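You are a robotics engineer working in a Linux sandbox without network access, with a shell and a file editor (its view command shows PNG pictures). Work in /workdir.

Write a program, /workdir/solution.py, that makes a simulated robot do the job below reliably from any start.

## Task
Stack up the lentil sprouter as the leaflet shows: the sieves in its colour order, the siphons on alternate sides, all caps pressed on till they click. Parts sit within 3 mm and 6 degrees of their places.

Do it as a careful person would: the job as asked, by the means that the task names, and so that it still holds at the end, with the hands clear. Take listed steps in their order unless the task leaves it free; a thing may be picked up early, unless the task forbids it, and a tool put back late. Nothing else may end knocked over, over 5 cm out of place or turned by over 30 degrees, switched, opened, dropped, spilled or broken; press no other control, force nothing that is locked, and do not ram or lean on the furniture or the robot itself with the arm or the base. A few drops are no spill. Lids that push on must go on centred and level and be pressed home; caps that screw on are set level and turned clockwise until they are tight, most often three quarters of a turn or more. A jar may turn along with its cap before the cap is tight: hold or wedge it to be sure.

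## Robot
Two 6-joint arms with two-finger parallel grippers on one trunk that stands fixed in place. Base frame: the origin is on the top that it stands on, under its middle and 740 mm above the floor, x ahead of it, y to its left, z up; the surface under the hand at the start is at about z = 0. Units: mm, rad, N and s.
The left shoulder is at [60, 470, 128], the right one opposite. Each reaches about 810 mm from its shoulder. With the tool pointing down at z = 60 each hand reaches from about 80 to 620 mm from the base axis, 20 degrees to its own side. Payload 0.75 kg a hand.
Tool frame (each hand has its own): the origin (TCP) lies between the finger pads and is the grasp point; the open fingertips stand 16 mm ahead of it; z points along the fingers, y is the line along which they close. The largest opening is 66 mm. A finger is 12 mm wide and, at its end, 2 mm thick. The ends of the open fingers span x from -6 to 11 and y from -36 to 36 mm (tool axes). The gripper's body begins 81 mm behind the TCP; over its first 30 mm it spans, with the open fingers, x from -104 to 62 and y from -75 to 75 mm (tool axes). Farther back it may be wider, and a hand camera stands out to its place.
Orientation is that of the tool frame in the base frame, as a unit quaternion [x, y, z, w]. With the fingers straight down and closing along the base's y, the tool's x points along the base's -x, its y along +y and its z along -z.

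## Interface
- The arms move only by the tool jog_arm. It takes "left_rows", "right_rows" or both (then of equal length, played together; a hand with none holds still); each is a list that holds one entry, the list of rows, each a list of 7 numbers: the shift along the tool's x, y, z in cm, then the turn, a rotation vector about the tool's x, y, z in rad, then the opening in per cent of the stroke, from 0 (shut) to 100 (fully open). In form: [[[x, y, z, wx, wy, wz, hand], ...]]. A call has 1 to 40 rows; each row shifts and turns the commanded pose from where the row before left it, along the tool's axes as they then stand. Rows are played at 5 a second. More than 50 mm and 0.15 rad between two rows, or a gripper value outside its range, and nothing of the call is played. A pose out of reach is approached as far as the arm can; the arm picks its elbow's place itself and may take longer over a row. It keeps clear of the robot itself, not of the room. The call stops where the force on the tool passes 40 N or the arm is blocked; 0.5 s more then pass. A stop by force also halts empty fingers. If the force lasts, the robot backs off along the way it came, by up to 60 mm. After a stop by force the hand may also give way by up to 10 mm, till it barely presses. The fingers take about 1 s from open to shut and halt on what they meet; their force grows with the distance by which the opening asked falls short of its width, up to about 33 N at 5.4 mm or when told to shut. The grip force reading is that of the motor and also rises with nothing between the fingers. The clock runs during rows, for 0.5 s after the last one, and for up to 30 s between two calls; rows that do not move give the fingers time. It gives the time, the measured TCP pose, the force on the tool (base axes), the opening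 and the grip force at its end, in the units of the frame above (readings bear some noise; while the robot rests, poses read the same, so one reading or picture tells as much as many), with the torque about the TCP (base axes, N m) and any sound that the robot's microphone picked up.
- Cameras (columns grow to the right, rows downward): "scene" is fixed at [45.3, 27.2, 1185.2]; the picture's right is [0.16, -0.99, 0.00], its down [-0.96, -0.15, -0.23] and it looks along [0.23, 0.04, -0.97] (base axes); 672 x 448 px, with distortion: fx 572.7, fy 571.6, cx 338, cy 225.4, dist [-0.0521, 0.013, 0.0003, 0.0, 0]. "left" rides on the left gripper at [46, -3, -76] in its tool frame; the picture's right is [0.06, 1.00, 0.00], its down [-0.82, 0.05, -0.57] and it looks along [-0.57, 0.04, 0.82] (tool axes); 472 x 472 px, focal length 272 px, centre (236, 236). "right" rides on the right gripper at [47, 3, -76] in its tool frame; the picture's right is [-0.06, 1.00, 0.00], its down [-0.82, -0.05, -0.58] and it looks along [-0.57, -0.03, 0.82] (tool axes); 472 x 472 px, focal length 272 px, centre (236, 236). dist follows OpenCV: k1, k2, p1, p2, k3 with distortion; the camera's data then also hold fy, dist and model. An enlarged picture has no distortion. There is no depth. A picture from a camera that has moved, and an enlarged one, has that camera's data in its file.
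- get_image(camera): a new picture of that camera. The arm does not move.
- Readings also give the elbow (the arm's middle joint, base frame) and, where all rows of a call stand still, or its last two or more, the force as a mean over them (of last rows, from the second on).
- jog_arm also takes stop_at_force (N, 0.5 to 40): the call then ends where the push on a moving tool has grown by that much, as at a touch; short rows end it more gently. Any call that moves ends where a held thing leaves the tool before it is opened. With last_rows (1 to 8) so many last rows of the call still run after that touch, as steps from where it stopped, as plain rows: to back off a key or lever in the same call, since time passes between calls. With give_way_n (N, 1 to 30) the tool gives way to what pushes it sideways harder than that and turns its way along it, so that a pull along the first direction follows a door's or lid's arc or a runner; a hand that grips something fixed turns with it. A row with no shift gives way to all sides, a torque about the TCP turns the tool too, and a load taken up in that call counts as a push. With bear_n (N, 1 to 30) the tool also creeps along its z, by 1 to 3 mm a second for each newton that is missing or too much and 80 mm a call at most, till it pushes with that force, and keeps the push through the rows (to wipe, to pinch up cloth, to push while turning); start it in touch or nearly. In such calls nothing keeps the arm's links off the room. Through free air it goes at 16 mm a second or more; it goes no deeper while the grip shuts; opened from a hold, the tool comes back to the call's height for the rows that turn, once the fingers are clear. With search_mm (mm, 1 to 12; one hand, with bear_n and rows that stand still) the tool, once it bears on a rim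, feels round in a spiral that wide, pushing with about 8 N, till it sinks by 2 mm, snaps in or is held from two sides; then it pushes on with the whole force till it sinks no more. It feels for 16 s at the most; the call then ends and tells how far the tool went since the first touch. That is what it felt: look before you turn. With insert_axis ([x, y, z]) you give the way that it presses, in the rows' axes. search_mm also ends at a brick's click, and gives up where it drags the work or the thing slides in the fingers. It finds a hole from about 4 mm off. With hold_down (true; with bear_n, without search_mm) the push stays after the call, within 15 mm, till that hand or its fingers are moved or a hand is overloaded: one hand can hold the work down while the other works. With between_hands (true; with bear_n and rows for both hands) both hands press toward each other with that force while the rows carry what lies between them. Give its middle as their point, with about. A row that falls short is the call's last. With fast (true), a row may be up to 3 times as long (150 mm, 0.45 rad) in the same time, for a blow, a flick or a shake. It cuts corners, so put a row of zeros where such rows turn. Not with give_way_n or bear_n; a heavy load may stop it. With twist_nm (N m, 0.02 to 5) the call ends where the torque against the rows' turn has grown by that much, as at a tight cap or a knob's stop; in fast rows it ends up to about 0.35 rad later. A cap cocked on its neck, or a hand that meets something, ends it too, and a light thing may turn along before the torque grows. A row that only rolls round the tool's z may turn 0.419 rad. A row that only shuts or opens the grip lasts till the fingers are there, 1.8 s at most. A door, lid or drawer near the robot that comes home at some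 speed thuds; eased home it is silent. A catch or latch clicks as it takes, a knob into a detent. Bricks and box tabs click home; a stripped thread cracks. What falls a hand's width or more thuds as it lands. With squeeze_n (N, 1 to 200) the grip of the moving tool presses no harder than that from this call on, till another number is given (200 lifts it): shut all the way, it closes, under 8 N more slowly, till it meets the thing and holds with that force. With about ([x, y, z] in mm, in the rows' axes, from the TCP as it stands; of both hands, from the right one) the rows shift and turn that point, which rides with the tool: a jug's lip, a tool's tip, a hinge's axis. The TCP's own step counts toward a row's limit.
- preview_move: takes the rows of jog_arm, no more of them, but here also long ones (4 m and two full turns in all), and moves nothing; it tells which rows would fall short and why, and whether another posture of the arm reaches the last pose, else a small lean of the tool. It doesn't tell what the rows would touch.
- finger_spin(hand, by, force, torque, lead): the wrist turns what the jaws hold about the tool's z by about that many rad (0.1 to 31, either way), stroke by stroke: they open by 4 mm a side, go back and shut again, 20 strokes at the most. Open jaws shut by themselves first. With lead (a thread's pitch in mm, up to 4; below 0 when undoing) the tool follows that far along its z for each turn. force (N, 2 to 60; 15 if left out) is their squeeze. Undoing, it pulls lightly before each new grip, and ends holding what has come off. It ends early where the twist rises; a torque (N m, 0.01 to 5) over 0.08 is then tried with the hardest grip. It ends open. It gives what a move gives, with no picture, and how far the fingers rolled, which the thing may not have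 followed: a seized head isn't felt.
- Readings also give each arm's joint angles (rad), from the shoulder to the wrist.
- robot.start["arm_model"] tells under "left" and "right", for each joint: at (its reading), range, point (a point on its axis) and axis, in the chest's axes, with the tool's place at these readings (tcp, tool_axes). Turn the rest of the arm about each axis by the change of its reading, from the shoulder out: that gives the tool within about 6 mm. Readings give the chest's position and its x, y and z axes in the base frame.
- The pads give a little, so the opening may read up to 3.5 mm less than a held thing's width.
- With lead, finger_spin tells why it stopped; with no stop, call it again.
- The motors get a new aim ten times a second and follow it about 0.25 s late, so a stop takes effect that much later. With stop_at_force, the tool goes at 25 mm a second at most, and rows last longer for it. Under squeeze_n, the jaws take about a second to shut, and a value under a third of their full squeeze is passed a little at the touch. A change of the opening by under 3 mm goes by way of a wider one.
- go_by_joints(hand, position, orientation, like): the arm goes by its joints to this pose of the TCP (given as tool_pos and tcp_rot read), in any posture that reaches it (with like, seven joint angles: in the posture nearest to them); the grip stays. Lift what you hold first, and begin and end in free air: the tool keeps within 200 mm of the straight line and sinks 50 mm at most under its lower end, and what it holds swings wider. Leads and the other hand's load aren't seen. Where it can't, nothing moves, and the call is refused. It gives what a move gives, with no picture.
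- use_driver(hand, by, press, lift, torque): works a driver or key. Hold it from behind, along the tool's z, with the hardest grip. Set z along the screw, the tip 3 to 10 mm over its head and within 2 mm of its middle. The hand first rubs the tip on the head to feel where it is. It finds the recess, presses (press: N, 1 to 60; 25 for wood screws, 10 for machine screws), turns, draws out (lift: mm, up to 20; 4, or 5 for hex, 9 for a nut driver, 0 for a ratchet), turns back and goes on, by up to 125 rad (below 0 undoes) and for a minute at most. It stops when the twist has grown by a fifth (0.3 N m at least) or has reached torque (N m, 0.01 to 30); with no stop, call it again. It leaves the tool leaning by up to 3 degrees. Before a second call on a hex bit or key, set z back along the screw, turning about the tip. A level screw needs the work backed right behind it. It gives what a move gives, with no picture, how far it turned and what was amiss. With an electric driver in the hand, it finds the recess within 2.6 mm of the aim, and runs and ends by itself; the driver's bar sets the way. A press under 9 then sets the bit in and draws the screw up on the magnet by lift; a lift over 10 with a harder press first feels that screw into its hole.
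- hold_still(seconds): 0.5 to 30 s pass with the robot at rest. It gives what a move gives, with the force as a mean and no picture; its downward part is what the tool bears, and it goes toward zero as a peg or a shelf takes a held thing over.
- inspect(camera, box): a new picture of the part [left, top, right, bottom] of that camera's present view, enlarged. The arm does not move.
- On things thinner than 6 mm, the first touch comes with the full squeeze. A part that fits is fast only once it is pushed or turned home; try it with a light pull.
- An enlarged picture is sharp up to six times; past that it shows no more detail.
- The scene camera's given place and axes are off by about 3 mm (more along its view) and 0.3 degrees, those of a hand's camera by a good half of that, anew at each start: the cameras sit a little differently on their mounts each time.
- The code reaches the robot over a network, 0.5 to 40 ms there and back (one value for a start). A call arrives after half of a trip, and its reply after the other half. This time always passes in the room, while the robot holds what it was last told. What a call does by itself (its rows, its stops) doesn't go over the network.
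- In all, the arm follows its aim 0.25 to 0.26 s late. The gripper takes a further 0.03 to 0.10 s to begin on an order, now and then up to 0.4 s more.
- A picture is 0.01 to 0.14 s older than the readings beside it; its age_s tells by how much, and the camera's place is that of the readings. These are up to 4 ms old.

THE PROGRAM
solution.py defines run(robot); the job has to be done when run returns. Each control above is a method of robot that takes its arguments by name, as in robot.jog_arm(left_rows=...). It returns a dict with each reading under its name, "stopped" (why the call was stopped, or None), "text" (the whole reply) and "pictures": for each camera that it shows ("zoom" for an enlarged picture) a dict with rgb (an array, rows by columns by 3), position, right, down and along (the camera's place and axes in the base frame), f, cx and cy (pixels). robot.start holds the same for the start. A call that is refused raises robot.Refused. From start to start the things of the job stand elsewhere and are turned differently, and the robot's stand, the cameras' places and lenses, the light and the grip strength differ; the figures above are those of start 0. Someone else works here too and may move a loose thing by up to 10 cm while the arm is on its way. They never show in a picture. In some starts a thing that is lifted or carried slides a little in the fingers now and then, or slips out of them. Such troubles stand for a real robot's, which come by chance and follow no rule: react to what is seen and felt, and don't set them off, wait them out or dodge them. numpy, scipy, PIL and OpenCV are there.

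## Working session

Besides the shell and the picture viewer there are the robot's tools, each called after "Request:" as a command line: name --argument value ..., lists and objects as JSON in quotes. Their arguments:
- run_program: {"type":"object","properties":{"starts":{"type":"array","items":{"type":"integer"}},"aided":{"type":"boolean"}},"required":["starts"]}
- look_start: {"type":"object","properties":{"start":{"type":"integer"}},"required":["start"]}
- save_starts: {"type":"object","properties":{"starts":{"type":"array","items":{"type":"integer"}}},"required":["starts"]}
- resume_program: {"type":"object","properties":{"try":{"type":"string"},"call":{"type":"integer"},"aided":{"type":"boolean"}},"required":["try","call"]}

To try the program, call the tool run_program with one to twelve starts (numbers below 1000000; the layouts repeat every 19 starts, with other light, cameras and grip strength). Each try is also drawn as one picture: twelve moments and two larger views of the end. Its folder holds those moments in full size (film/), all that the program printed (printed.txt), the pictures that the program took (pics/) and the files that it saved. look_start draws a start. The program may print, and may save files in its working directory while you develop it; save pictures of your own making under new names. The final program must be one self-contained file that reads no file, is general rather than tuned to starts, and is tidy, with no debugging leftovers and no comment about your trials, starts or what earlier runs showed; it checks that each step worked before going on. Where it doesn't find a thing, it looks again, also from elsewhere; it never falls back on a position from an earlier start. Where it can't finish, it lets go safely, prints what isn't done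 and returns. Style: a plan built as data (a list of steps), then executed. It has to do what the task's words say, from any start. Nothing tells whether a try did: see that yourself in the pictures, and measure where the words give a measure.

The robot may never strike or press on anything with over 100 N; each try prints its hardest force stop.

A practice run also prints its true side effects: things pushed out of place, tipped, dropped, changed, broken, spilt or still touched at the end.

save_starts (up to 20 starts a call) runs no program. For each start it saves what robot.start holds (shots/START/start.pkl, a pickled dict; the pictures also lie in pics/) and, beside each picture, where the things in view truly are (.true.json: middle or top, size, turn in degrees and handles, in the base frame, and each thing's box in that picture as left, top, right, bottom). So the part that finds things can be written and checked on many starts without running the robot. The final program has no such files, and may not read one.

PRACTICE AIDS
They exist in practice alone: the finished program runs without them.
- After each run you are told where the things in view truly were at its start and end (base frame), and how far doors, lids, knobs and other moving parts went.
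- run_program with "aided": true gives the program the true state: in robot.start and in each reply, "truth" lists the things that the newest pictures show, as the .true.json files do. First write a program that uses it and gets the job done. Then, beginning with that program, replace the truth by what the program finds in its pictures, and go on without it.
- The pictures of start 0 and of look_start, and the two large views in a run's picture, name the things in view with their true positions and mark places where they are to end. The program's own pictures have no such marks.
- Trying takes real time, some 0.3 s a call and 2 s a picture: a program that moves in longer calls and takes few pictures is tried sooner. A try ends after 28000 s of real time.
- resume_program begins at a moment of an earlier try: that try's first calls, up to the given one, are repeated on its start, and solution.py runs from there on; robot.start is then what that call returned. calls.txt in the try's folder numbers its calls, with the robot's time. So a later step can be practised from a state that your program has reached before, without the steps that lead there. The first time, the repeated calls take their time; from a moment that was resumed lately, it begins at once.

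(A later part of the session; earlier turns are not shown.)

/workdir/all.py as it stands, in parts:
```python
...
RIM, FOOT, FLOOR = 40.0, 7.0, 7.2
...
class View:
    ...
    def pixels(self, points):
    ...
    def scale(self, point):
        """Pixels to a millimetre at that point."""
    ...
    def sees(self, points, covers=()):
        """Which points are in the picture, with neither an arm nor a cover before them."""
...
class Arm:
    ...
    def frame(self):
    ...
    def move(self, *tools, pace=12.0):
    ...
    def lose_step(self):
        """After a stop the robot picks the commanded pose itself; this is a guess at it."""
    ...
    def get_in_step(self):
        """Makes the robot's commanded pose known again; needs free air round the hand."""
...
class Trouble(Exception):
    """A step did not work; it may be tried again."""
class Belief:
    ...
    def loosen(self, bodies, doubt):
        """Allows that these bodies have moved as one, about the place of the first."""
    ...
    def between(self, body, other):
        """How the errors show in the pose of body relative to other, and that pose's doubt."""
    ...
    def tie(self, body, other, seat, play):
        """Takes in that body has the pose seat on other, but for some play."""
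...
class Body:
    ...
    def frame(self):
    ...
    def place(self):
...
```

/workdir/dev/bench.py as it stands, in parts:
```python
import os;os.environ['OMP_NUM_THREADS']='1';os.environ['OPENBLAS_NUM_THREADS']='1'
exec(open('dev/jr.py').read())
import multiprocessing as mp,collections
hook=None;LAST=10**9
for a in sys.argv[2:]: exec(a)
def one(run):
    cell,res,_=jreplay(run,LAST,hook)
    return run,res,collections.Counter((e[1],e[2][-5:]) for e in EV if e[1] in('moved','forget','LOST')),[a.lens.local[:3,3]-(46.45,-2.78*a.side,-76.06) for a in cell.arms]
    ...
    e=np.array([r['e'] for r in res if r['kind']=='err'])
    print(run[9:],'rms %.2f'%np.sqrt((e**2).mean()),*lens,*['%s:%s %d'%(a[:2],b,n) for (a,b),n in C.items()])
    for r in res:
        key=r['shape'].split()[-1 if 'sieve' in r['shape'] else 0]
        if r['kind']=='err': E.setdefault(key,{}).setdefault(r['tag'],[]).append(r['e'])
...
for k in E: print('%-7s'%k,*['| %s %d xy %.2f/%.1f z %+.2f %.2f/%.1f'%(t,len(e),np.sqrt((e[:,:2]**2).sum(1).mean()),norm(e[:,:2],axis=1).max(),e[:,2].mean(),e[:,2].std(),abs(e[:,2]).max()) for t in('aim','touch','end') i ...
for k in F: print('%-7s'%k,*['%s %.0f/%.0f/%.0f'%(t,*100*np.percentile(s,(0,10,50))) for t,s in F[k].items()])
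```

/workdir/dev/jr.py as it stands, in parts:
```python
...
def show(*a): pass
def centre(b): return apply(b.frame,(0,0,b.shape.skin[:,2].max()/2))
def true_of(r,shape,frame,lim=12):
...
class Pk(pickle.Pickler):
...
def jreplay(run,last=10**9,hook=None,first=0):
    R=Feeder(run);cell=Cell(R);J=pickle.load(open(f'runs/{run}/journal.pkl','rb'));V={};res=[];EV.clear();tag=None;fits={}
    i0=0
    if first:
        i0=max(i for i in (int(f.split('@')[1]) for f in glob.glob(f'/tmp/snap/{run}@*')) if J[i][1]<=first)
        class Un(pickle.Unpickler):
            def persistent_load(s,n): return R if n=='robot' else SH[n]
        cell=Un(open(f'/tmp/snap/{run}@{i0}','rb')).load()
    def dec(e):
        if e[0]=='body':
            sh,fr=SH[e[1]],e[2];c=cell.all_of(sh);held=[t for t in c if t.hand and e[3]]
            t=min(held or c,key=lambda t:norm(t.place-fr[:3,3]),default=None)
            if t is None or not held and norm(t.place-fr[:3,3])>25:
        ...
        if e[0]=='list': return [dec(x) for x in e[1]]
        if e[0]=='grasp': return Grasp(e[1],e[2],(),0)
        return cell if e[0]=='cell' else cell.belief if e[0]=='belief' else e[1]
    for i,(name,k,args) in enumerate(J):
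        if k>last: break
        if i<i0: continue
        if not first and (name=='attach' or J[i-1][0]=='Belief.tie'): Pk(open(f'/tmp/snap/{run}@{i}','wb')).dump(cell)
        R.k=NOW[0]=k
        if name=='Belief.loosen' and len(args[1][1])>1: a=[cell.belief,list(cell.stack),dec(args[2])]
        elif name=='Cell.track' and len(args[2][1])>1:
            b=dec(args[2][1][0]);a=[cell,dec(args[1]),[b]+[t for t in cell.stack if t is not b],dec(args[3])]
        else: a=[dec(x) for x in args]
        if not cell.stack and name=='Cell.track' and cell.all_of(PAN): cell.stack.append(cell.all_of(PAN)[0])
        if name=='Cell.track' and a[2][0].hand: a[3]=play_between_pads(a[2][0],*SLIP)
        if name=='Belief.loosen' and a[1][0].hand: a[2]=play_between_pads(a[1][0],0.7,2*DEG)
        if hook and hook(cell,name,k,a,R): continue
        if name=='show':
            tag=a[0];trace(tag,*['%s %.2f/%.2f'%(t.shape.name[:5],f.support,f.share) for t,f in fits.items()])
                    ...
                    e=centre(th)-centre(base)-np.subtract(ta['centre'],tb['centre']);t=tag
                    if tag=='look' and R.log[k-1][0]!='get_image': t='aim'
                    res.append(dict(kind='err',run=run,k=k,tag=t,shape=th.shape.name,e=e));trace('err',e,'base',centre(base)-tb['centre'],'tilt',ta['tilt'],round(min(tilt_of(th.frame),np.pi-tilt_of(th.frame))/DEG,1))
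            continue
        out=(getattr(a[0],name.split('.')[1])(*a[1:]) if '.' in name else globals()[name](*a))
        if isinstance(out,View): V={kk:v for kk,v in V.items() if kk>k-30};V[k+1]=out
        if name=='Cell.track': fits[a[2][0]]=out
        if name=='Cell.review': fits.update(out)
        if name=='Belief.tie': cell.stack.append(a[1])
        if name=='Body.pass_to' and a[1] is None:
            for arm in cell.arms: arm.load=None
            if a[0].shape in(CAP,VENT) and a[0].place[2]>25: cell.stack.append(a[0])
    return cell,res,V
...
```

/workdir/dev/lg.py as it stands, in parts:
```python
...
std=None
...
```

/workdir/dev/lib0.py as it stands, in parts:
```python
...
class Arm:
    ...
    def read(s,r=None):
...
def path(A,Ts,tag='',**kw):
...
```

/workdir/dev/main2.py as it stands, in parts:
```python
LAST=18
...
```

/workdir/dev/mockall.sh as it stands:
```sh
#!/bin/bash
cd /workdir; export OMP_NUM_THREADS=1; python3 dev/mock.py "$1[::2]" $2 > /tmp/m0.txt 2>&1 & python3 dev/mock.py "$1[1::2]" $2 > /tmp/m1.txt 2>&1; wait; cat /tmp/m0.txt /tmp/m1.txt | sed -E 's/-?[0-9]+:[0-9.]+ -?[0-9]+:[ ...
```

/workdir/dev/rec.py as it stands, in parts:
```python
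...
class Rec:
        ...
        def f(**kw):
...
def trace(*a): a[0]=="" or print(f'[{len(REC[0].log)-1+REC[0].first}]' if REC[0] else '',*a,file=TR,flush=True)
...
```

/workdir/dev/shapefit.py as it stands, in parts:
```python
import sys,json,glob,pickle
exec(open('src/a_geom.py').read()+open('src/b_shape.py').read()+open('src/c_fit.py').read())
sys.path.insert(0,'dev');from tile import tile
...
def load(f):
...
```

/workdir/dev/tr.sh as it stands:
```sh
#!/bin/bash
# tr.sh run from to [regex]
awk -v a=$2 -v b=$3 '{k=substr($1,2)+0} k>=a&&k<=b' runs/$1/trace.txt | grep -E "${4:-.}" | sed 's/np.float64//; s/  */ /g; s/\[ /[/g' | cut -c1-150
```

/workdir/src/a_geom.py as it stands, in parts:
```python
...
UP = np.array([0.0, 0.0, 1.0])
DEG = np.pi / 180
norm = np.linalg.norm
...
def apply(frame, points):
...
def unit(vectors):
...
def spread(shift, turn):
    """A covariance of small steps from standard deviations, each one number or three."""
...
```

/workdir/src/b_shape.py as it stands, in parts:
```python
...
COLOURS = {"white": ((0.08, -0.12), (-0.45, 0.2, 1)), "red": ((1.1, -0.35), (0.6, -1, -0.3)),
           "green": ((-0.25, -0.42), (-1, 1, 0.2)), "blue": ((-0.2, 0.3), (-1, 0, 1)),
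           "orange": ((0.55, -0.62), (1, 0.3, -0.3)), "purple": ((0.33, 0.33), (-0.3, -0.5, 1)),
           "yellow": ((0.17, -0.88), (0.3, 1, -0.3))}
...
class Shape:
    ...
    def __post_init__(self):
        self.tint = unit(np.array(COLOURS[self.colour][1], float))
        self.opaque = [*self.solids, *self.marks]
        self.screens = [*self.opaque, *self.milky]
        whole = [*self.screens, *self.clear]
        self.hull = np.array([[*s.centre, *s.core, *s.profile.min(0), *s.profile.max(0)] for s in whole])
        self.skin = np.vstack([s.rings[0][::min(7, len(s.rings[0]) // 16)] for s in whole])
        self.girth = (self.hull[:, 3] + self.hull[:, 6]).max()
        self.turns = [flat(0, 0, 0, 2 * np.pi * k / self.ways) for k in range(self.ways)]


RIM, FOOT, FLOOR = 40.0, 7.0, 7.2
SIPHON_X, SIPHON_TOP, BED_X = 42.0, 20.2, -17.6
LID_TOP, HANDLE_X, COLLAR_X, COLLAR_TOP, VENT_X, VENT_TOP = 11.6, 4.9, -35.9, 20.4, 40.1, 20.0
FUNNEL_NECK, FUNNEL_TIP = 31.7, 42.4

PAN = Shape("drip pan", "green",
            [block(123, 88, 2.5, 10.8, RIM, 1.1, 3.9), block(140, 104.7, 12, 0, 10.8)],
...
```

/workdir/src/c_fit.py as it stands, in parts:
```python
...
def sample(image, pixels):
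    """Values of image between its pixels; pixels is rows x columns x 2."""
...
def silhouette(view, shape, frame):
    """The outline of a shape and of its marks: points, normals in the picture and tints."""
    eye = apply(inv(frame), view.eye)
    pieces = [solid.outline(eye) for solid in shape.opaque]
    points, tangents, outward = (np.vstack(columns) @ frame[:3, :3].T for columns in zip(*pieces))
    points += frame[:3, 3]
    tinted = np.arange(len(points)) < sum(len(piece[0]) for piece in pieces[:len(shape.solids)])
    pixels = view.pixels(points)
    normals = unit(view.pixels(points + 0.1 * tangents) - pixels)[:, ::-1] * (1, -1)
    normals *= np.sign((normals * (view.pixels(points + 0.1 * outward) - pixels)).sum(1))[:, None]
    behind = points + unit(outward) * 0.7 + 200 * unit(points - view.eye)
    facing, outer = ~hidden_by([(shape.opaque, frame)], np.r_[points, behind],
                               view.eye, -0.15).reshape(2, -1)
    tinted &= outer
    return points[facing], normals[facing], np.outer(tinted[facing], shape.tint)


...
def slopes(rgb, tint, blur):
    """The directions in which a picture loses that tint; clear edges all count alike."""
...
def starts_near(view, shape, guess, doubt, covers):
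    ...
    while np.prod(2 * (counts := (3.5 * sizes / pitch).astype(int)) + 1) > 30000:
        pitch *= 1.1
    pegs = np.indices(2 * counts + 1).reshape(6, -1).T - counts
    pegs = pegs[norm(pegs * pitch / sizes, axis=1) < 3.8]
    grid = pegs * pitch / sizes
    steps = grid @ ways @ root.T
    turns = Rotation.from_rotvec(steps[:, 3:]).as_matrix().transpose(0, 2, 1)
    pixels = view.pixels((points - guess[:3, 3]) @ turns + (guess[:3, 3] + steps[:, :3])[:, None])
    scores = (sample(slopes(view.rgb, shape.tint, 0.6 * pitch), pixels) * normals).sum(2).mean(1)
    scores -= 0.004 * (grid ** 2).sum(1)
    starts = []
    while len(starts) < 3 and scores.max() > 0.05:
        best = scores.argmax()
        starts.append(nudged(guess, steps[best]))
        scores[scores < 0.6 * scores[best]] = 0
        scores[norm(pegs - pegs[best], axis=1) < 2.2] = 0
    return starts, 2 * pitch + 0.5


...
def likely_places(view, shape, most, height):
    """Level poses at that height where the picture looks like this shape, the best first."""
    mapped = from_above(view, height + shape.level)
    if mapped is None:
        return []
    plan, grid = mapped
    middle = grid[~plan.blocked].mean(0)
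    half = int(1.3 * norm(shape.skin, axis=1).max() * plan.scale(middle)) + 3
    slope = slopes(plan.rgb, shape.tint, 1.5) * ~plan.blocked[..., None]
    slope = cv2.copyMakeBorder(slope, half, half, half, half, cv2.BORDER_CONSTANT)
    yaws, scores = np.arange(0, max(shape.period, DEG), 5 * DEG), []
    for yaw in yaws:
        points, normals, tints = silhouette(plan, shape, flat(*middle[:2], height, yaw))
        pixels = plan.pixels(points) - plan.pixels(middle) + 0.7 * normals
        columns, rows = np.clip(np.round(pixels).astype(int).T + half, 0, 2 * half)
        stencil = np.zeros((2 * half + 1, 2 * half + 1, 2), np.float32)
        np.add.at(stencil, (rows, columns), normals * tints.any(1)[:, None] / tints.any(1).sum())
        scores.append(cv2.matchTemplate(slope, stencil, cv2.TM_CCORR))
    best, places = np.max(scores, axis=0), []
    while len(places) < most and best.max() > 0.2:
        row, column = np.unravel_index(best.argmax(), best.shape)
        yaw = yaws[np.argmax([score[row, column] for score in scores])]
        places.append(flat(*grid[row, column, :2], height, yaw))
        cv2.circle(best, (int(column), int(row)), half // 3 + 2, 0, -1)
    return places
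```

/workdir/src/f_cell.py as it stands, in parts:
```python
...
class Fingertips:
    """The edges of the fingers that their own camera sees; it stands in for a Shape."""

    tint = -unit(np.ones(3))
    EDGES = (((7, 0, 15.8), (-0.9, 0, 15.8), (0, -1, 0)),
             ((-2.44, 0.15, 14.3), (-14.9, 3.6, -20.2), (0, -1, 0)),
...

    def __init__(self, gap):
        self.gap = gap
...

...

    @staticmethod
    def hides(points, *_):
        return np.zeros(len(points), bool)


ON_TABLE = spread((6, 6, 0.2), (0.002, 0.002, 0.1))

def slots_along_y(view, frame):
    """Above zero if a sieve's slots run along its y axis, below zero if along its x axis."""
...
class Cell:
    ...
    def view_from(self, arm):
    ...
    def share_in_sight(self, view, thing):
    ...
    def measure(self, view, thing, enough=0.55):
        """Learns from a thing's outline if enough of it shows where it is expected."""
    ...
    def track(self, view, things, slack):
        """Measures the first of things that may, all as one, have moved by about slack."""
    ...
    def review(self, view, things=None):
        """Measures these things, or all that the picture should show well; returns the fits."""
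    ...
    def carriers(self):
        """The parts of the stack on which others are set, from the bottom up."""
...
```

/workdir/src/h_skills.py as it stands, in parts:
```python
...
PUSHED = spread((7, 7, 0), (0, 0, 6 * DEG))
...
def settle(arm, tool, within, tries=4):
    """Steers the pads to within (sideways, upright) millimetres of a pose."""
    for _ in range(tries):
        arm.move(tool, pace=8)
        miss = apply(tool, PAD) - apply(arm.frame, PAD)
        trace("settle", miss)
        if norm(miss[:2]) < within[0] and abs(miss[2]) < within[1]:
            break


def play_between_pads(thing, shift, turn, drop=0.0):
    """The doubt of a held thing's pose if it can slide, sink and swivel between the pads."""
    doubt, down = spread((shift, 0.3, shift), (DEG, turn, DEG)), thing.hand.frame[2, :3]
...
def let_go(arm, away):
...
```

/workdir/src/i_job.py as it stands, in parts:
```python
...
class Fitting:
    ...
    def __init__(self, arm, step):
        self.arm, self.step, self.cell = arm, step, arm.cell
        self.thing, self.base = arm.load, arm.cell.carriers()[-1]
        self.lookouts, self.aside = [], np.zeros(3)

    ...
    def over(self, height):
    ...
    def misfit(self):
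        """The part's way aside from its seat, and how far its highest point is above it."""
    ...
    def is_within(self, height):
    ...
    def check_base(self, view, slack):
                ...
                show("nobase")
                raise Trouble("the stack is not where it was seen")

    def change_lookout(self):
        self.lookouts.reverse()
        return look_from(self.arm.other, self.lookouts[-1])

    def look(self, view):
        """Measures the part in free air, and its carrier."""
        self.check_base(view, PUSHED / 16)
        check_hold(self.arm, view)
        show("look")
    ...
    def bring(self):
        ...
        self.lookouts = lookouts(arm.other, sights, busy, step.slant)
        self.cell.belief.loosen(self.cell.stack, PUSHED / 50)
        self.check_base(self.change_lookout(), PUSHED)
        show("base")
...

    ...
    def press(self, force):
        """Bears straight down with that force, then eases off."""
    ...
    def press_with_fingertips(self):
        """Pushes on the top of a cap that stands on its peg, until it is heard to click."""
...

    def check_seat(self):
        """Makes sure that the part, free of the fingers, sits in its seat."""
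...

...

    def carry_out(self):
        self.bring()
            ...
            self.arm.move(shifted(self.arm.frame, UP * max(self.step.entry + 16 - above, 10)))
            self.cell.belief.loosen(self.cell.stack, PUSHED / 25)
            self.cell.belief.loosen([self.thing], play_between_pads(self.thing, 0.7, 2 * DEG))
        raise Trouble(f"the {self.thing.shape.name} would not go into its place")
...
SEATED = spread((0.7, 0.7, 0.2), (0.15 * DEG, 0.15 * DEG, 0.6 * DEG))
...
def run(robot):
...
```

View /workdir/view/a.jpg

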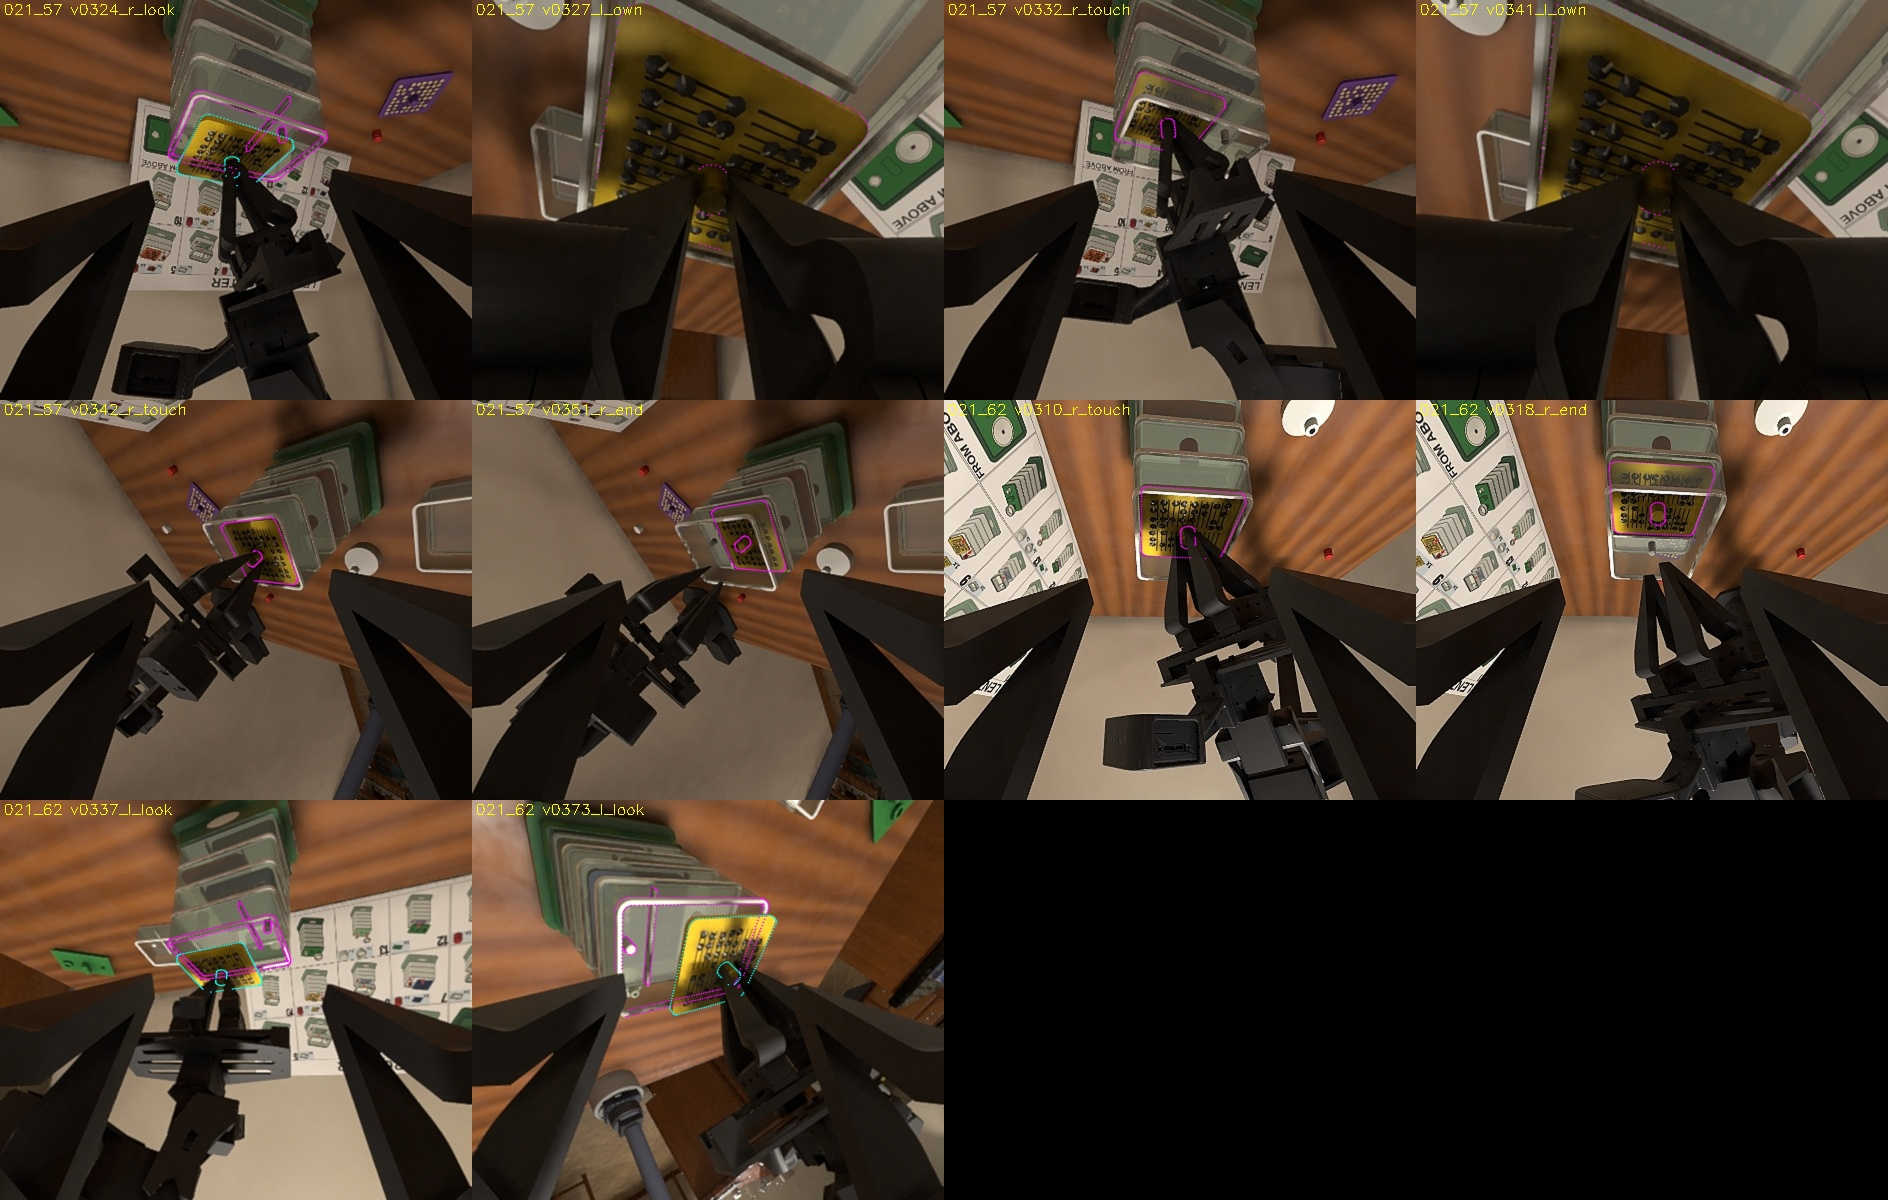

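```bash
cd /workdir; ls /tmp/snap | wc -l; python3 - <<'E'
import sys;sys.path.insert(0,'dev');from ed import *
sub('dev/bench.py','hook=None;LAST=10**9','hook=None;LAST=10**9;QUICK=False;ONLY=""')
sub('dev/bench.py','jreplay(run,LAST,hook)','jreplay(run,LAST,hook,-1 if QUICK else 0)')
sub('dev/bench.py',"key=r['shape'].split()[-1 if 'sieve' in r['shape'] else 0]","key=r['shape'].split()[0]\n        if ONLY not in r['shape']: continue")
sub('dev/bench.py',"print(run[9:],'rms %.2f'%np.sqrt((e**2).mean()),*lens,","print(run[9:],'rms %.2f'%np.sqrt((e**2).mean()) if len(e) else '',")
sub('dev/jr.py',"        i0=max(i for i in (int(f.split('@')[1]) for f in glob.glob(f'/tmp/snap/{run}@*')) if J[i][1]<=first)","        I=[int(f.split('@')[1]) for f in glob.glob(f'/tmp/snap/{run}@*')];i0=max([i for i in I if J[i][1]<=first],default=min(I))")
E
rm /tmp/snap/*; time python3 dev/bench.py '019_??,021_57,021_62,021_73,021_75' 'ONLY="sieve"'
```

```text
268
39 rms 0.71 mo:sieve 1
40 rms 0.82 fo:tray 1 mo:sieve 1 mo:tray 2
41 rms 0.77 mo:p pan 1 mo:n cap 1 mo:tray 1
45 rms 0.85 mo:tray 2
46 rms 0.77 mo:tray 1 mo:sieve 3
47 rms 1.54 mo:n cap 1 mo:tray 6 fo:sieve 1 mo:sieve 3 LO:tray 1
48 rms 0.81 mo:sieve 1 fo:tray 1 mo:tray 1
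55 rms 0.99 fo:sieve 1 mo:tray 2 mo:sieve 3
57 rms 0.73 mo:tray 1 mo:sieve 3 mo:lid 2
62 rms 0.84 mo:tray 1 mo:sieve 4
73 rms 0.65 mo:sieve 5 mo:tray 1
75 rms 0.67 mo:n cap 2 mo:tray 1 mo:lid 1
green   | aim 9 xy 0.71/1.1 z +0.57 0.30/1.4 | touch 18 xy 0.81/1.3 z +0.62 0.44/1.5 | end 9 xy 1.31/2.3 z +0.35 0.61/1.7
orange  | aim 14 xy 0.88/1.8 z +1.14 0.55/2.1 | touch 32 xy 0.98/2.0 z +1.14 0.57/3.0 | end 10 xy 1.27/2.1 z +1.09 0.64/2.1
blue    | aim 9 xy 0.58/1.0 z +0.70 0.45/1.3 | touch 18 xy 1.18/2.6 z +0.68 0.61/2.0 | end 9 xy 1.32/2.3 z +0.53 0.94/2.8
yellow  | aim 14 xy 0.85/1.4 z +1.04 0.42/1.5 | touch 32 xy 1.64/4.3 z +1.42 1.35/4.6 | end 9 xy 1.75/4.4 z +1.57 1.14/3.5
purple  | aim 12 xy 0.70/1.5 z +0.71 0.38/1.3 | touch 26 xy 0.92/2.3 z +0.55 0.51/1.5 | end 9 xy 1.19/2.2 z +0.46 0.31/0.8
green   take 98/99/100 ownH 81/91/97 lookH 66/74/84 touchH 74/80/93 end 95/96/99
orange  take 21/97/100 ownH 42/57/77 lookH 38/46/63 touchH 34/43/57 end 52/61/72
blue    take 0/98/100 ownH 86/91/99 lookH 73/83/92 touchH 69/82/89 end 95/98/100
yellow  take 67/84/99 ownH 45/53/67 lookH 36/44/59 touchH 17/35/57 end 44/52/74
purple  take 93/98/100 ownH 86/91/98 lookH 75/76/91 touchH 73/83/95 end 98/99/99
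real	9m2.426s
user	17m14.482s
sys	0m5.255s
```

```bash
cd /workdir; python3 - <<'E'
import sys;sys.path.insert(0,'dev');from ed import *
sub('src/b_shape.py','''        self.tint = unit(np.array(COLOURS[self.colour][1], float))
''','')
sub('src/b_shape.py','''for k in range(self.ways)]
''','''for k in range(self.ways)]

    def tint(self, height):
        """How its colour differs from its background: the table or, higher up, the grey stack."""
        (red, blue), tint = COLOURS[self.colour]
        if height > 25 and self.colour in ("orange", "yellow"):
            tint = np.array([red, 0, blue]) - (red + blue) / 3
        return unit(np.array(tint, float))
''')
sub('src/c_fit.py','np.outer(tinted[facing], shape.tint)','np.outer(tinted[facing], shape.tint(frame[2, 3]))')
sub('src/c_fit.py','''    scores = (sample(slopes(view.rgb, shape.tint, 0.6 * pitch), pixels) * normals).sum(2).mean(1)
    scores -= 0.004 * (grid ** 2).sum(1)
''','''    slope = slopes(view.rgb, shape.tint(guess[2, 3]), 0.6 * pitch)
    scores = (sample(slope, pixels) * normals).sum(2).mean(1) - 0.004 * (grid ** 2).sum(1)
''')
sub('src/c_fit.py','slopes(plan.rgb, shape.tint, 1.5)','slopes(plan.rgb, shape.tint(height), 1.5)')
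sub('src/f_cell.py','''    tint = -unit(np.ones(3))
''','')
sub('src/f_cell.py','''    @staticmethod
    def hides(''','''    @staticmethod
    def tint(_):
        return -unit(np.ones(3))

    @staticmethod
    def hides(''')
E
time python3 dev/bench.py '019_??,021_57,021_62,021_73,021_75' 'ONLY="sieve";QUICK=True;LAST=420' | grep -v -E "^(green|blue|purple)"
```

```text
39 rms 0.71 mo:sieve 1
40 rms 0.76 mo:tray 1 mo:sieve 1
41 rms 0.85 mo:p pan 1 mo:n cap 1 mo:tray 2
45 rms 0.78 mo:tray 1
46 rms 0.85 mo:tray 1 mo:sieve 1
47 rms 0.75 mo:n cap 1 mo:tray 3 fo:sieve 1 mo:sieve 1
48 rms 0.79 mo:sieve 2 fo:tray 1 mo:tray 1
55 rms 0.79 fo:sieve 1 mo:tray 2
57  mo:tray 1
62  mo:tray 1 mo:sieve 1
73  mo:tray 1
75 rms 0.68 mo:n cap 2 mo:tray 1 mo:sieve 2
orange  | aim 14 xy 0.71/1.2 z +0.91 0.56/1.7 | touch 32 xy 0.86/1.8 z +0.97 0.70/3.5 | end 10 xy 1.10/2.0 z +1.36 0.99/3.7
yellow  | aim 14 xy 0.79/1.4 z +0.75 0.51/1.4 | touch 32 xy 1.35/3.5 z +0.66 0.66/1.9 | end 9 xy 1.98/3.6 z +1.09 0.70/1.9
orange  take 21/98/100 ownH 83/89/98 lookH 50/61/83 touchH 69/77/89 end 79/81/93
yellow  take 84/94/99 ownH 87/92/98 lookH 54/73/86 touchH 68/72/83 end 75/78/90
real	2m5.342s
user	4m0.818s
sys	0m2.576s
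```

```bash
cd /workdir; cat > dev/shear.py <<'E'
import pickle,glob,sys,re,numpy as np
for d in sorted(glob.glob(f'runs/{sys.argv[1]}*')):
    log=pickle.load(open(d+'/log.pkl','rb'))
    steps={int(m[1]):m[2][:2] for m in re.finditer(r'\[(\d+)\] STEP (.*)',open(d+'/trace.txt').read())}
    pan=None;o=[];last=None;lev=0
    for k,(n,kw,r) in enumerate(log):
        if k in steps:
            o.append(steps[k])
            if steps[k] in('gr','or','bl','ye','pu','fu'): lev+=1
        for t in r.get('truth') or []:
            if t['name']=='drip pan': pan=np.array(t['centre'][:2])
        for t in r.get('truth') or []:
            if pan is not None and ('tray' in t['name'] or 'lid' in t['name']) and lev and abs(t['foot_top_z'][0]-33*lev)<2 and np.linalg.norm(t['centre'][:2]-pan)<8:
                s='%d,%d'%tuple(t['centre'][:2]-pan)
                if s!=last: o.append('('+s+')');last=s
    print(d[-7:],' '.join(o))
E
python3 dev/shear.py 019; python3 dev/shear.py 021_start75
```

```text
start39 tr gr (0,-1) si tr (0,0) or (1,0) (1,-1) si (1,0) tr (0,-1) bl si (1,-1) tr ye (1,-2) (2,-3) (1,-3) si (2,-3) (1,-2) (1,-1) tr pu (0,-2) (1,-2) si li (1,-1) fu (0,0) (1,0) (1,1) ve (2,1) (1,1) (0,2) (1,2)
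_start4 tr gr (-1,0) (0,0) (-3,0) (-1,0) (-2,0) (-1,0) (0,0) (0,-1) (-1,0) (0,-1) (1,-1) si
start40 tr gr (0,0) (-1,0) (0,0) si tr or (-1,0) (0,0) (0,-1) (0,0) si (0,-1) (0,0) tr (1,-1) bl (1,0) (1,-1) si (0,0) tr (0,-1) ye si (0,-2) (1,-1) (0,-1) tr (0,-2) pu si (1,-2) (0,-1) li (1,-1) (0,-1) fu (-1,-2) ve (0,-1) (-1,-2)
start41 tr gr (0,0) si (1,-1) (0,-1) (0,0) (-1,0) tr (-1,1) (-1,0) or (-1,1) (0,1) (1,1) (-1,1) (-1,2) si (-2,1) tr (-1,0) bl (-2,1) (-1,1) si (-1,0) tr ye (0,0) (1,-1) si (0,0) tr pu si (0,1) li fu ve (-1,2)
start45 tr gr (0,0) si (0,1) tr or (1,1) (1,2) (1,1) si (1,2) (-1,2) (-1,1) (0,1) tr (-1,1) bl (-2,0) (0,0) si (1,0) tr ye (2,-3) (2,-2) si (2,0) tr pu (2,1) si (1,1) (1,2) li (2,2) fu (2,3) (1,3) ve (1,4) (1,3) (0,3)
start46 tr gr (0,0) si (0,-1) (1,-1) tr or (0,-1) (1,-1) si (2,-1) (2,-2) tr (1,-2) bl (0,-2) (1,-2) si (1,-3) (1,-5) (1,0) tr ye (1,-1) (0,-2) si (1,-2) (2,-2) tr pu (2,-3) (3,-3) (2,-3) si (2,-4) (2,-2) li (3,-3) fu (3,-2) (4,-3) (3,-3) (4,-2) (3,-3) (3,-2) (4,-2) (3,-2) (4,-2) (3,-2) (4,-2) (3,-2) (4,-2) (4,-3) ve (4,-4) (5,-4) (3,-3)
start47 tr gr (0,-1) si (0,0) tr or (0,-1) (1,-3) (0,-1) si tr bl (-1,-1) si tr ye (0,-1) (0,-2) (1,-2) si (1,-3) (1,-2) tr (0,-2) pu (-1,-2) (-2,-2) (-1,-3) si (-1,-4) (-1,-3) li (-1,-2) (-1,-3) fu (-2,-2) ve (-1,-2) (-2,-3) (-2,-2)
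start48 tr gr (1,0) si (0,0) tr (0,1) (0,0) or (1,0) (0,0) (-1,0) si tr bl (0,0) (-2,0) (-3,0) (-1,0) si (-1,1) tr ye si (-2,2) tr (-1,2) pu (-1,1) (0,1) (-1,1) (0,2) (-1,3) si li fu (-1,4) ve (-1,3) (-2,4) (-2,5) (-2,4)
start55 tr gr (0,0) si (1,0) tr or (1,1) (1,0) si (2,0) (1,0) tr bl (2,0) si (2,-1) tr ye (2,-2) (3,-2) si (2,-2) (1,-2) tr pu (1,-3) (2,-3) si (3,-2) li fu ve (3,-3) (3,-2) (2,-2)
start75 tr gr (0,1) si (0,0) tr (0,1) or (-1,-1) si (-1,0) (0,-1) tr bl (-1,-1) si (0,-2) tr (0,-1) ye (0,-2) (-1,-2) si (-1,-1) tr (-1,-2) pu (-2,-2) si (-1,-4) (-1,-2) li fu (-2,-2) ve (-2,-1)
```

```bash
cd /workdir; cat > dev/lean.py <<'E'
import os;os.environ['OMP_NUM_THREADS']='1';os.environ['OPENBLAS_NUM_THREADS']='1'
exec(open('dev/jr.py').read())
import multiprocessing as mp
MEAS=False
for a in sys.argv[2:]: exec(a)
def one(run):
    o=[];pan=[None];sup=[]
    def hook(cell,name,k,a,R):
        for t in R.log[k][2].get('truth') or []:
            if t['name']=='drip pan': pan[0]=np.array(t['centre'])
        if name=='Cell.track' and a[2][0] in cell.stack and len(a[2])>1:
            v=a[1];cell.track(*a[1:]);b=a[2][0];p=cell.stack[0]
            if MEAS and v.sees(apply(p.frame,p.shape.skin)).mean()>.3: f=cell.measure(v,p,0.4);sup.append('%.0f/%.0f'%(f.support*100,f.share*100))
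            t=true_of(R.log[k][2],b.shape,b.frame,16)
            if t and pan[0] is not None: o.append(np.r_[round(b.place[2]/33),(centre(b)-centre(p))-(t['centre']-pan[0]),np.sqrt(np.diag(cell.belief.between(b,p)[1]))[:2]])
            return True
    jreplay(run,10**9,hook,-1)
    o=np.array(o)
    if not len(o): return run
    return run[9:]+' '+' '.join(str(o[o[:,0]==l][-1,1:4].round(1)) for l in sorted(set(o[:,0])))+str(o[-1,4:])+' '.join(sup[::6])
runs=[r[5:] for p in sys.argv[1].split(',') for r in sorted(glob.glob('runs/'+p.replace('_','_start')))]
with mp.Pool(2) as p: print(*p.map(one,runs,1),sep='\n')
E
python3 dev/lean.py '019_??,021_75' | sed 's/  */ /g'; python3 dev/lean.py '019_??,021_75' MEAS=True | sed 's/  */ /g'
```

```text
39 [-0.1 0.1 -0.1] [-1.1 0.1 -0. ] [-1.3 1.2 0. ] [-1.2 1.2 -0. ] [-1.5 2.4 0. ] [-2.4 -0.4 -0.3][1.63 1.63]
40 [-0.1 0. -0.1] [-0.2 0. -0. ] [-0.3 -0.3 0. ] [-0.6 0.5 -0.1] [-0.7 0.2 -0. ] [ 0.1 0.9 -0.2][1.63 1.63]
41 [ 1.3 0.4 -0. ] [ 2.2 -0.5 -0.1] [ 1. 0.5 -0. ] [-0.1 0.5 0. ] [-0.5 -0.8 0.2] [-0.6 -0.9 -0.1][1.65 1.65]
45 [-0.4 -1. 0.1] [-0.5 -0.9 -0. ] [-1.9 -0.2 0.2] [-2.9 -0.3 0.5] [-2. -2.2 0.3] [-2. -3.4 0. ][1.64 1.64]
46 [-0.7 1. -0.1] [-1.8 2.1 -0.1] [-0.9 0.1 -0. ] [-1.8 1.9 0.1] [-1.7 1.5 -0.1] [-3.5 2.5 -0.2][1.63 1.63]
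47 [-0. 0. 0.] [0.1 1.1 0.1] [ 1.1 1.5 -0.1] [-0.9 2.9 0.1] [0.8 4. 0.1] [ 2. 2.9 -0.2][1.64 1.64]
48 [ 0.1 0.6 -0.1] [ 1.3 0.6 -0. ] [ 1.4 -0.4 0.1] [ 2.4 -1.4 0.4] [ 1.3 -2.6 0.7] [ 1.4 -3.8 0.3][1.64 1.64]
55 [-1. -0. -0.] [-1. 0.2 -0. ] [-1.9 1.9 0. ] [-1. 3.1 0.2] [-3.2 3.4 0.1] [-3.3 3.5 -0.1][1.63 1.63]
75 [0. 0.1 0. ] [-0.1 1.1 0.1] [-0.4 2.3 0.1] [ 0.3 1.2 -0.1] [ 0. 1.9 -0.1] [ 1.1 1.8 -0.6][1.63 1.63]
39 [ 0.1 -0.4 -0.3] [-0.4 -0.6 -0.3] [-0.9 -0.2 -0.5] [-0.4 -0.6 -0.6] [-0.6 0.7 -0.4] [-1.4 -0.7 -0.5][0.51 0.52]89/50 89/58 93/64 97/46 94/31 100/7 83/23 100/45 95/8
40 [-0.9 -0.4 -0.3] [-0.8 -0.4 -0.5] [-0.4 -1.3 -0.6] [-0.8 -0.5 -0.6] [-1.4 -1.1 -0.5] [-1. 0.1 -0.8][0.5 0.48]95/67 77/56 82/39 71/46 69/54 87/61 96/55 82/18 85/53 99/17
41 [ 0.2 -0.2 -0.5] [ 0.9 -0.6 -0.5] [-0.8 0.7 -0.5] [-0.6 0.2 -0.5] [-1.2 -1. -0.4] [-1.2 -0.9 -0.6][0.62 0.58]83/50 84/71 96/44 80/37 94/41 99/40 93/69 88/56 0/0
45 [-1.1 -1.6 0.1] [-0.2 -0.4 -0.2] [-1.3 0.5 -0.3] [-0.8 0.1 -0.2] [ 0.3 -1.6 -0.2] [-0.1 -1.3 -0.2][0.54 0.51]97/63 94/68 91/53 73/18 94/64 91/21 95/59 100/33 90/6
46 [-1.4 0.2 -0.6] [-1.1 0.9 -0.5] [-0.4 -1. -0.5] [-0.6 0.4 -0.4] [-0. -0.9 -0.7] [-0.3 0.4 -0.6][0.38 0.45]96/67 80/56 92/57 89/40 92/38 98/6 87/55 95/53 82/62 100/4 98/4 96/25
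47 [-0.5 -0.7 -0.3] [-0.1 -0.2 -0.4] [ 0.6 -0.1 -0.5] [-1.3 0.6 -0.3] [ 0.4 0.8 -0.3] [ 0.4 -0.3 -0.7][0.55 0.51]93/67 92/58 89/43 93/38 80/43 100/19 83/5 75/47 86/17 81/50 93/2
48 [ 0.4 -0.3 -0.1] [ 0.7 -1. -0.3] [ 0.8 -1.3 -0.5] [ 1.3 -1.6 -0.2] [-0.7 -2.3 -0.4] [-0.4 -2.7 -0.6][0.58 0.54]87/59 98/67 88/44 83/60 94/38 97/43 83/53 95/23 97/47 80/43
55 [-1.5 -0.3 -0.1] [-0.6 -0.1 -0.2] [-0.6 1.2 -0.6] [ 0.3 1.2 -0.3] [-2.8 -0.3 -0.8] [-2.2 0. -0.7][0.5 0.48]92/66 96/80 94/34 91/51 89/60 94/26 82/42 99/21 88/32
75 [-0.9 0.1 -0. ] [-1.2 0.8 -0.1] [-1.2 0.5 -0.3] [-0.9 -0.7 -0.1] [-1.7 -0.8 -0.1] [-1.2 -0.7 -0.6][0.52 0.49]87/57 78/53 89/38 91/46 97/31 98/34 97/26 90/40 96/33
```

```bash
cd /workdir; grep -A6 "STEP blue" runs/021_start69/trace.txt | cut -c1-120; grep -A6 "STEP purple" runs/021_start75/trace.txt| cut -c1-120; cat > dev/slots.py <<'E'
import os;os.environ['OMP_NUM_THREADS']='1';os.environ['OPENBLAS_NUM_THREADS']='1'
exec(open('dev/jr.py').read())
import multiprocessing as mp
def one(run):
    o=[]
    def hook(cell,name,k,a,R):
        if name=='Cell.track' and 'sieve' in a[2][0].shape.name and not a[2][0].hand:
            f=cell.track(*a[1:]);o.append('%s%.0f'%(a[2][0].shape.name[0],100*abs(slots_along_y(a[1],f.pose))));return True
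    jreplay(run,420,hook,-1)
    return run[9:]+' '+' '.join(o)
runs=[r[5:] for p in sys.argv[1].split(',') for r in sorted(glob.glob('runs/'+p.replace('_','_start')))]
with mp.Pool(2) as p: print(*p.map(one,runs,1),sep='\n')
E
python3 dev/slots.py '019_??,021_57,021_62,021_73,021_75'
```

```text
[209] STEP blue sieve 426.9 83
[209] route blue sieve [282.38 522.02  -0.  ] 1.875038516094823 ('left', (7, np.float64(-0.2792526803190927)))
[212] take H blue  1.00/0.88
[214] take H blue  1.00/0.77
[215] settle [-0.22  0.02 -0.27]
[216] gap 10.6
[217] lookouts [(-30, np.float64(1.1)), (45, np.float64(1.1))]
[374] STEP purple sieve 767.8 127
[374] route purple sieve [336.07 265.75   0.04] 2.7248249179917883 ('left', (1, np.float64(0.4188790204786391)))
[377] take H purpl 0.99/0.78
[379] take H purpl 0.92/0.77
[380] settle [-0.02  0.65 -1.  ]
[381] gap 10.3
[382] lookouts [(-30, np.float64(1.9)), (45, np.float64(1.7))]
39 g40 g0 o48 o0 b36 b33 b0 y36 y0 p36 p0
40 g46 g40 g0 o60 o0 b38 b0 y0 y47 y0 y39
41 g31 g0 o50 o0 o44 o0 b33 b0 y31 y0
45 g58 g45 g0 o62 o65 o0 o55 o0 b50 b49 b0 y0 y48 y0 y46
46 g50 g0 o56 o56 o0 b54 b0 y44 y47 y0 p34 p35 p0
47 g40 g40 g0 o60 o0 b23 b36 b38 b0 y38 y42 y0
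48 g38 g0 o56 o0 b38 b0 y36 y40 y0
55 g44 g43 g0 o47 o51 o0 b43 b43 b0 y0 y45 y36 y0
57 g36 g0 o47 o54 o0 b32 b33 b0 y30 y42 y0 y0 y41
62 g36 g35 g0 o58 o55 o0 b35 b35 b0 y0 y0 y0 y43 y0 y0 y35 y0
73 g48 g0 o48 o47 o0 b36 b0 y0 y40 p32 p23 p0
75 g28 g32 g0 o0 o0 b30 b28 b0 y0 y39 y0 y0 p0 p0
```

```bash
cd /workdir; python3 - <<'E'
import sys;sys.path.insert(0,'dev');from ed import *
between('src/f_cell.py','    if view.scale(frame[:3, 3]) < 1.2 or','    return (across - along)','''    hidden = ~view.sees(points.reshape(-1, 3)).reshape(points.shape[:2])
    if view.scale(frame[:3, 3]) < 1.2 or hidden.mean() > 0.35:
        return 0.0
    grey = np.log(sample(view.rgb, view.pixels(points)).mean(2) + 25)
    fine = np.ma.array(cv2.GaussianBlur(grey, (0, 0), 0.7) - cv2.GaussianBlur(grey, (0, 0), 1.6), mask=hidden)
    across, along = (np.ma.median(fine, axis)[hidden.mean(axis) < 0.5].std() for axis in (0, 1))
''')
E
python3 dev/slots.py '019_40,019_45,021_57,021_62,021_73,021_75'; python3 dev/lg.py 021_62 346 352 right | cut -c1-300;  dev/tr.sh 021_start62 318 351 "route|misfit|settle"; python3 dev/vw.py 4 0.4 944 021_68:654 021_69:433 021_63:246 021_72:63
```

```text
40 g46 g40 g39 o60 o62 b38 b39 y43 y47 y41 y39
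45 g58 g45 g47 o62 o65 o68 o55 o59 b50 b49 b48 y48 y48 y49 y46
57 g36 g33 o47 o54 o58 b32 b33 b35 y30 y42 y41 y39 y41
62 g36 g35 g34 o58 o55 o57 b35 b35 b38 y41 y41 y44 y43 y51 y18 y35 y41
73 g48 g44 o48 o47 o53 b36 b38 y39 y40 p32 p23 p29
75 g28 g32 g38 o50 o53 b30 b28 b29 y38 y39 y35 y35 p20 p18
346 get_image {'camera': 'left'}
347 jog 5 [ 0.05  0.22  0.57  0.03  0.01 -0.02] {} pos [391.4, -20.0, 205.5] F [-9.9, -16.6, -8.2] gap 10.2 
348 get_image {'camera': 'right'}
349 get_image {'camera': 'left'}
350 jog 15 [-0.41 -0.05 -0.07  0.01  0.13 -0.  ] {} pos [396.1, -20.4, 207.2] F [-7.4, -11.5, -5.3] gap 10.3 
351 jog   {} pos [396.2, -20.2, 208.2] F [-5.5, -7.8, -4.1] gap 10.2 
352 jog 33 [-2.46 13.67  9.82 -0.32 -0.14 -3.1 ] {} pos [133.6, -2.2, 96.7] F [5.0, 13.4, -0.7] gap 10.3 
[318] misfit [1.15 -1.85 1.72 -3.43 1.57 1.73] 4.9 
[318] route yellow sieve [396.88 -17.55 140.97] 2.5852925964554814 ('right', (8, (0.4188790204786391)))
[324] route yellow sieve [397.28 -19. 142.14] 3.2929024735405488 ('right', (4, (0.4188790204786391)))
[329] settle [1.57 -0.79 0.71]
[330] settle [0.64 -0.41 -0.88]
[337] misfit [2.61 5.27 47.45 -0.28 -2.38 -2.05] 49.2 
[340] misfit [-2.67 3.14 47.01 0.36 -0.32 0.56] 47.4 
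[341] settle [-0. -0.01 3.82]
[342] settle [0.3 0.53 3.28]
[343] settle [0.31 0.47 2.65]
[346] misfit [0.36 2.81 26.97 -2.08 -9.17 1.75] 34.2 
[346] misfit [0.36 2.81 26.97 -2.08 -9.17 1.75] 34.2 
[349] misfit [-1.02 3.07 39.1 -0.2 -7.29 0.52] 44.1 
```

View /workdir/view/a.jpg

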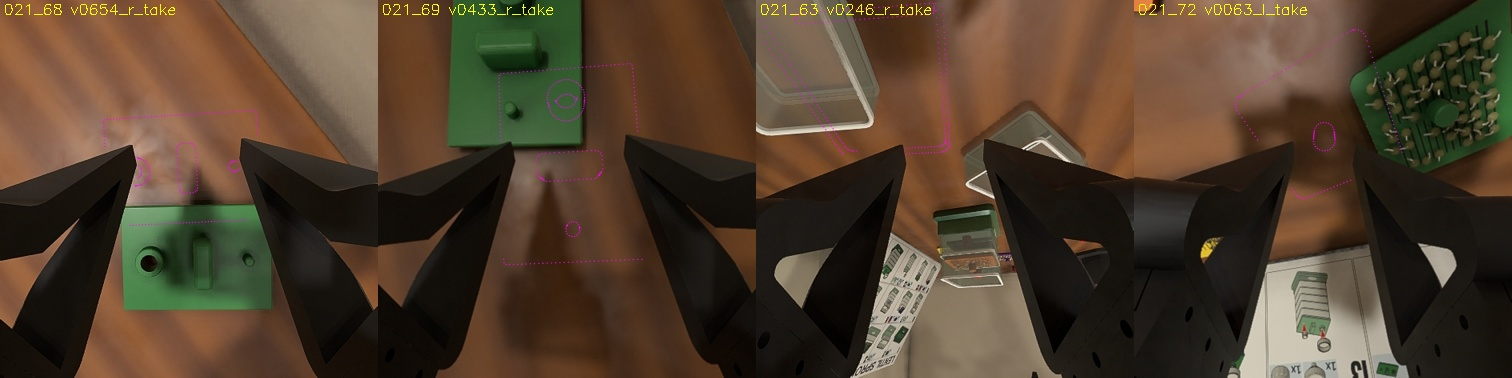

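```bash
cd /workdir; python3 - <<'E'
import sys;sys.path.insert(0,'dev');from ed import *
sub('src/h_skills.py','''    for _ in range(tries):
        arm.move(tool, pace=8)
''','''    for left in reversed(range(tries)):
        arm.move(tool, pace=8)
''')
sub('src/h_skills.py','''abs(miss[2]) < within[1]:
            break
''','''abs(miss[2]) < within[1]:
            break
        if left == 2 and norm(miss) > 3.5:
            arm.lose_step()
            arm.get_in_step()
''')
sub('src/i_job.py','''                raise Trouble("the stack is not where it was seen")
''','''                raise Trouble("the stack is not where it was seen")
        if self.base is not self.pan and self.cell.share_in_sight(view, self.pan) > 0.15:
            self.cell.measure(view, self.pan, 0.65)

    def allow_for_jolt(self):
        """A touch may have shifted the stack, and made it lean within the play of its trays."""
        self.cell.belief.loosen(self.cell.stack, PUSHED / 50)
        if self.base is not self.pan:
            self.cell.belief.loosen(self.cell.stack[1:], PUSHED / 50)
''')
sub('src/i_job.py','''        self.thing, self.base = arm.load, arm.cell.carriers()[-1]
''','''        self.thing, self.base, self.pan = arm.load, arm.cell.carriers()[-1], arm.cell.stack[0]
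''')
between('src/i_job.py','    def check_seat(self):','    def carry_out(self):','''    def straighten(self):
        """Steers the seated part to its place over the pan, so that the trays' play does not add up."""
        self.aside = (self.pan.place - self.base.place) * (1, 1, 0)
        trace("lean", -self.aside, self.misfit()[0] - self.aside)
        if norm(self.misfit()[0] - self.aside) > 1.2:
            settle(self.arm, self.over(-0.5), (1, 3), tries=2)
            self.cell.belief.loosen(self.cell.stack[1:] or [self.pan], PUSHED / 25)
            self.cell.belief.tie(self.thing, self.base, self.step.seat, spread((1.2, 1.2, 9), 9 * DEG))

    def check_seat(self):
        """Makes sure that the part, free of the fingers, sits in its seat."""
        for look in (lambda: self.cell.view_from(self.arm.other), self.change_lookout):
            self.cell.belief.loosen([self.thing], spread((1.5, 1.5, 2), 2 * DEG))
            self.cell.review(look(), [self.thing])
            show("end")
            if self.is_within(0.6 * FOOT):
                return
        raise Trouble(f"the {self.thing.shape.name} does not sit level in its place")

    def release(self):
        """Presses the part home if it is a cap, and lets go of it."""
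        if self.step.clicks and not self.clicked:
            self.press(14)
        self.straighten()
        let_go(self.arm, UP * (self.step.entry + 25))
        if self.step.clicks and not self.clicked:
            self.press_with_fingertips()
        if not self.clicked:
            self.check_seat()
        self.allow_for_jolt()
        self.cell.belief.tie(self.thing, self.base, self.step.seat, SEATED)
        self.thing.merit = 1.0
        self.cell.stack.append(self.thing)

''')
sub('src/i_job.py','''            self.cell.belief.loosen(self.cell.stack, PUSHED / 25)
            self.cell.belief.loosen([self.thing], play''','''            self.allow_for_jolt()
            self.cell.belief.loosen([self.thing], play''')
sub('src/i_job.py','''        self.cell.belief.loosen(self.cell.stack, PUSHED / 50)
        self.check_base''','''        self.allow_for_jolt()
        self.check_base''')
sub('dev/jr.py',"a=[cell.belief,list(cell.stack),dec(args[2])]","a=[cell.belief,cell.stack[args[1][1][0][1]!='drip pan':],dec(args[2])]")
sub('dev/jr.py',"if name=='Belief.tie': cell","if name=='Belief.tie' and not a[1].hand and a[1] not in cell.stack: cell")
E
dev/mk.sh dev/main.py
```

```text
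(no output)
```

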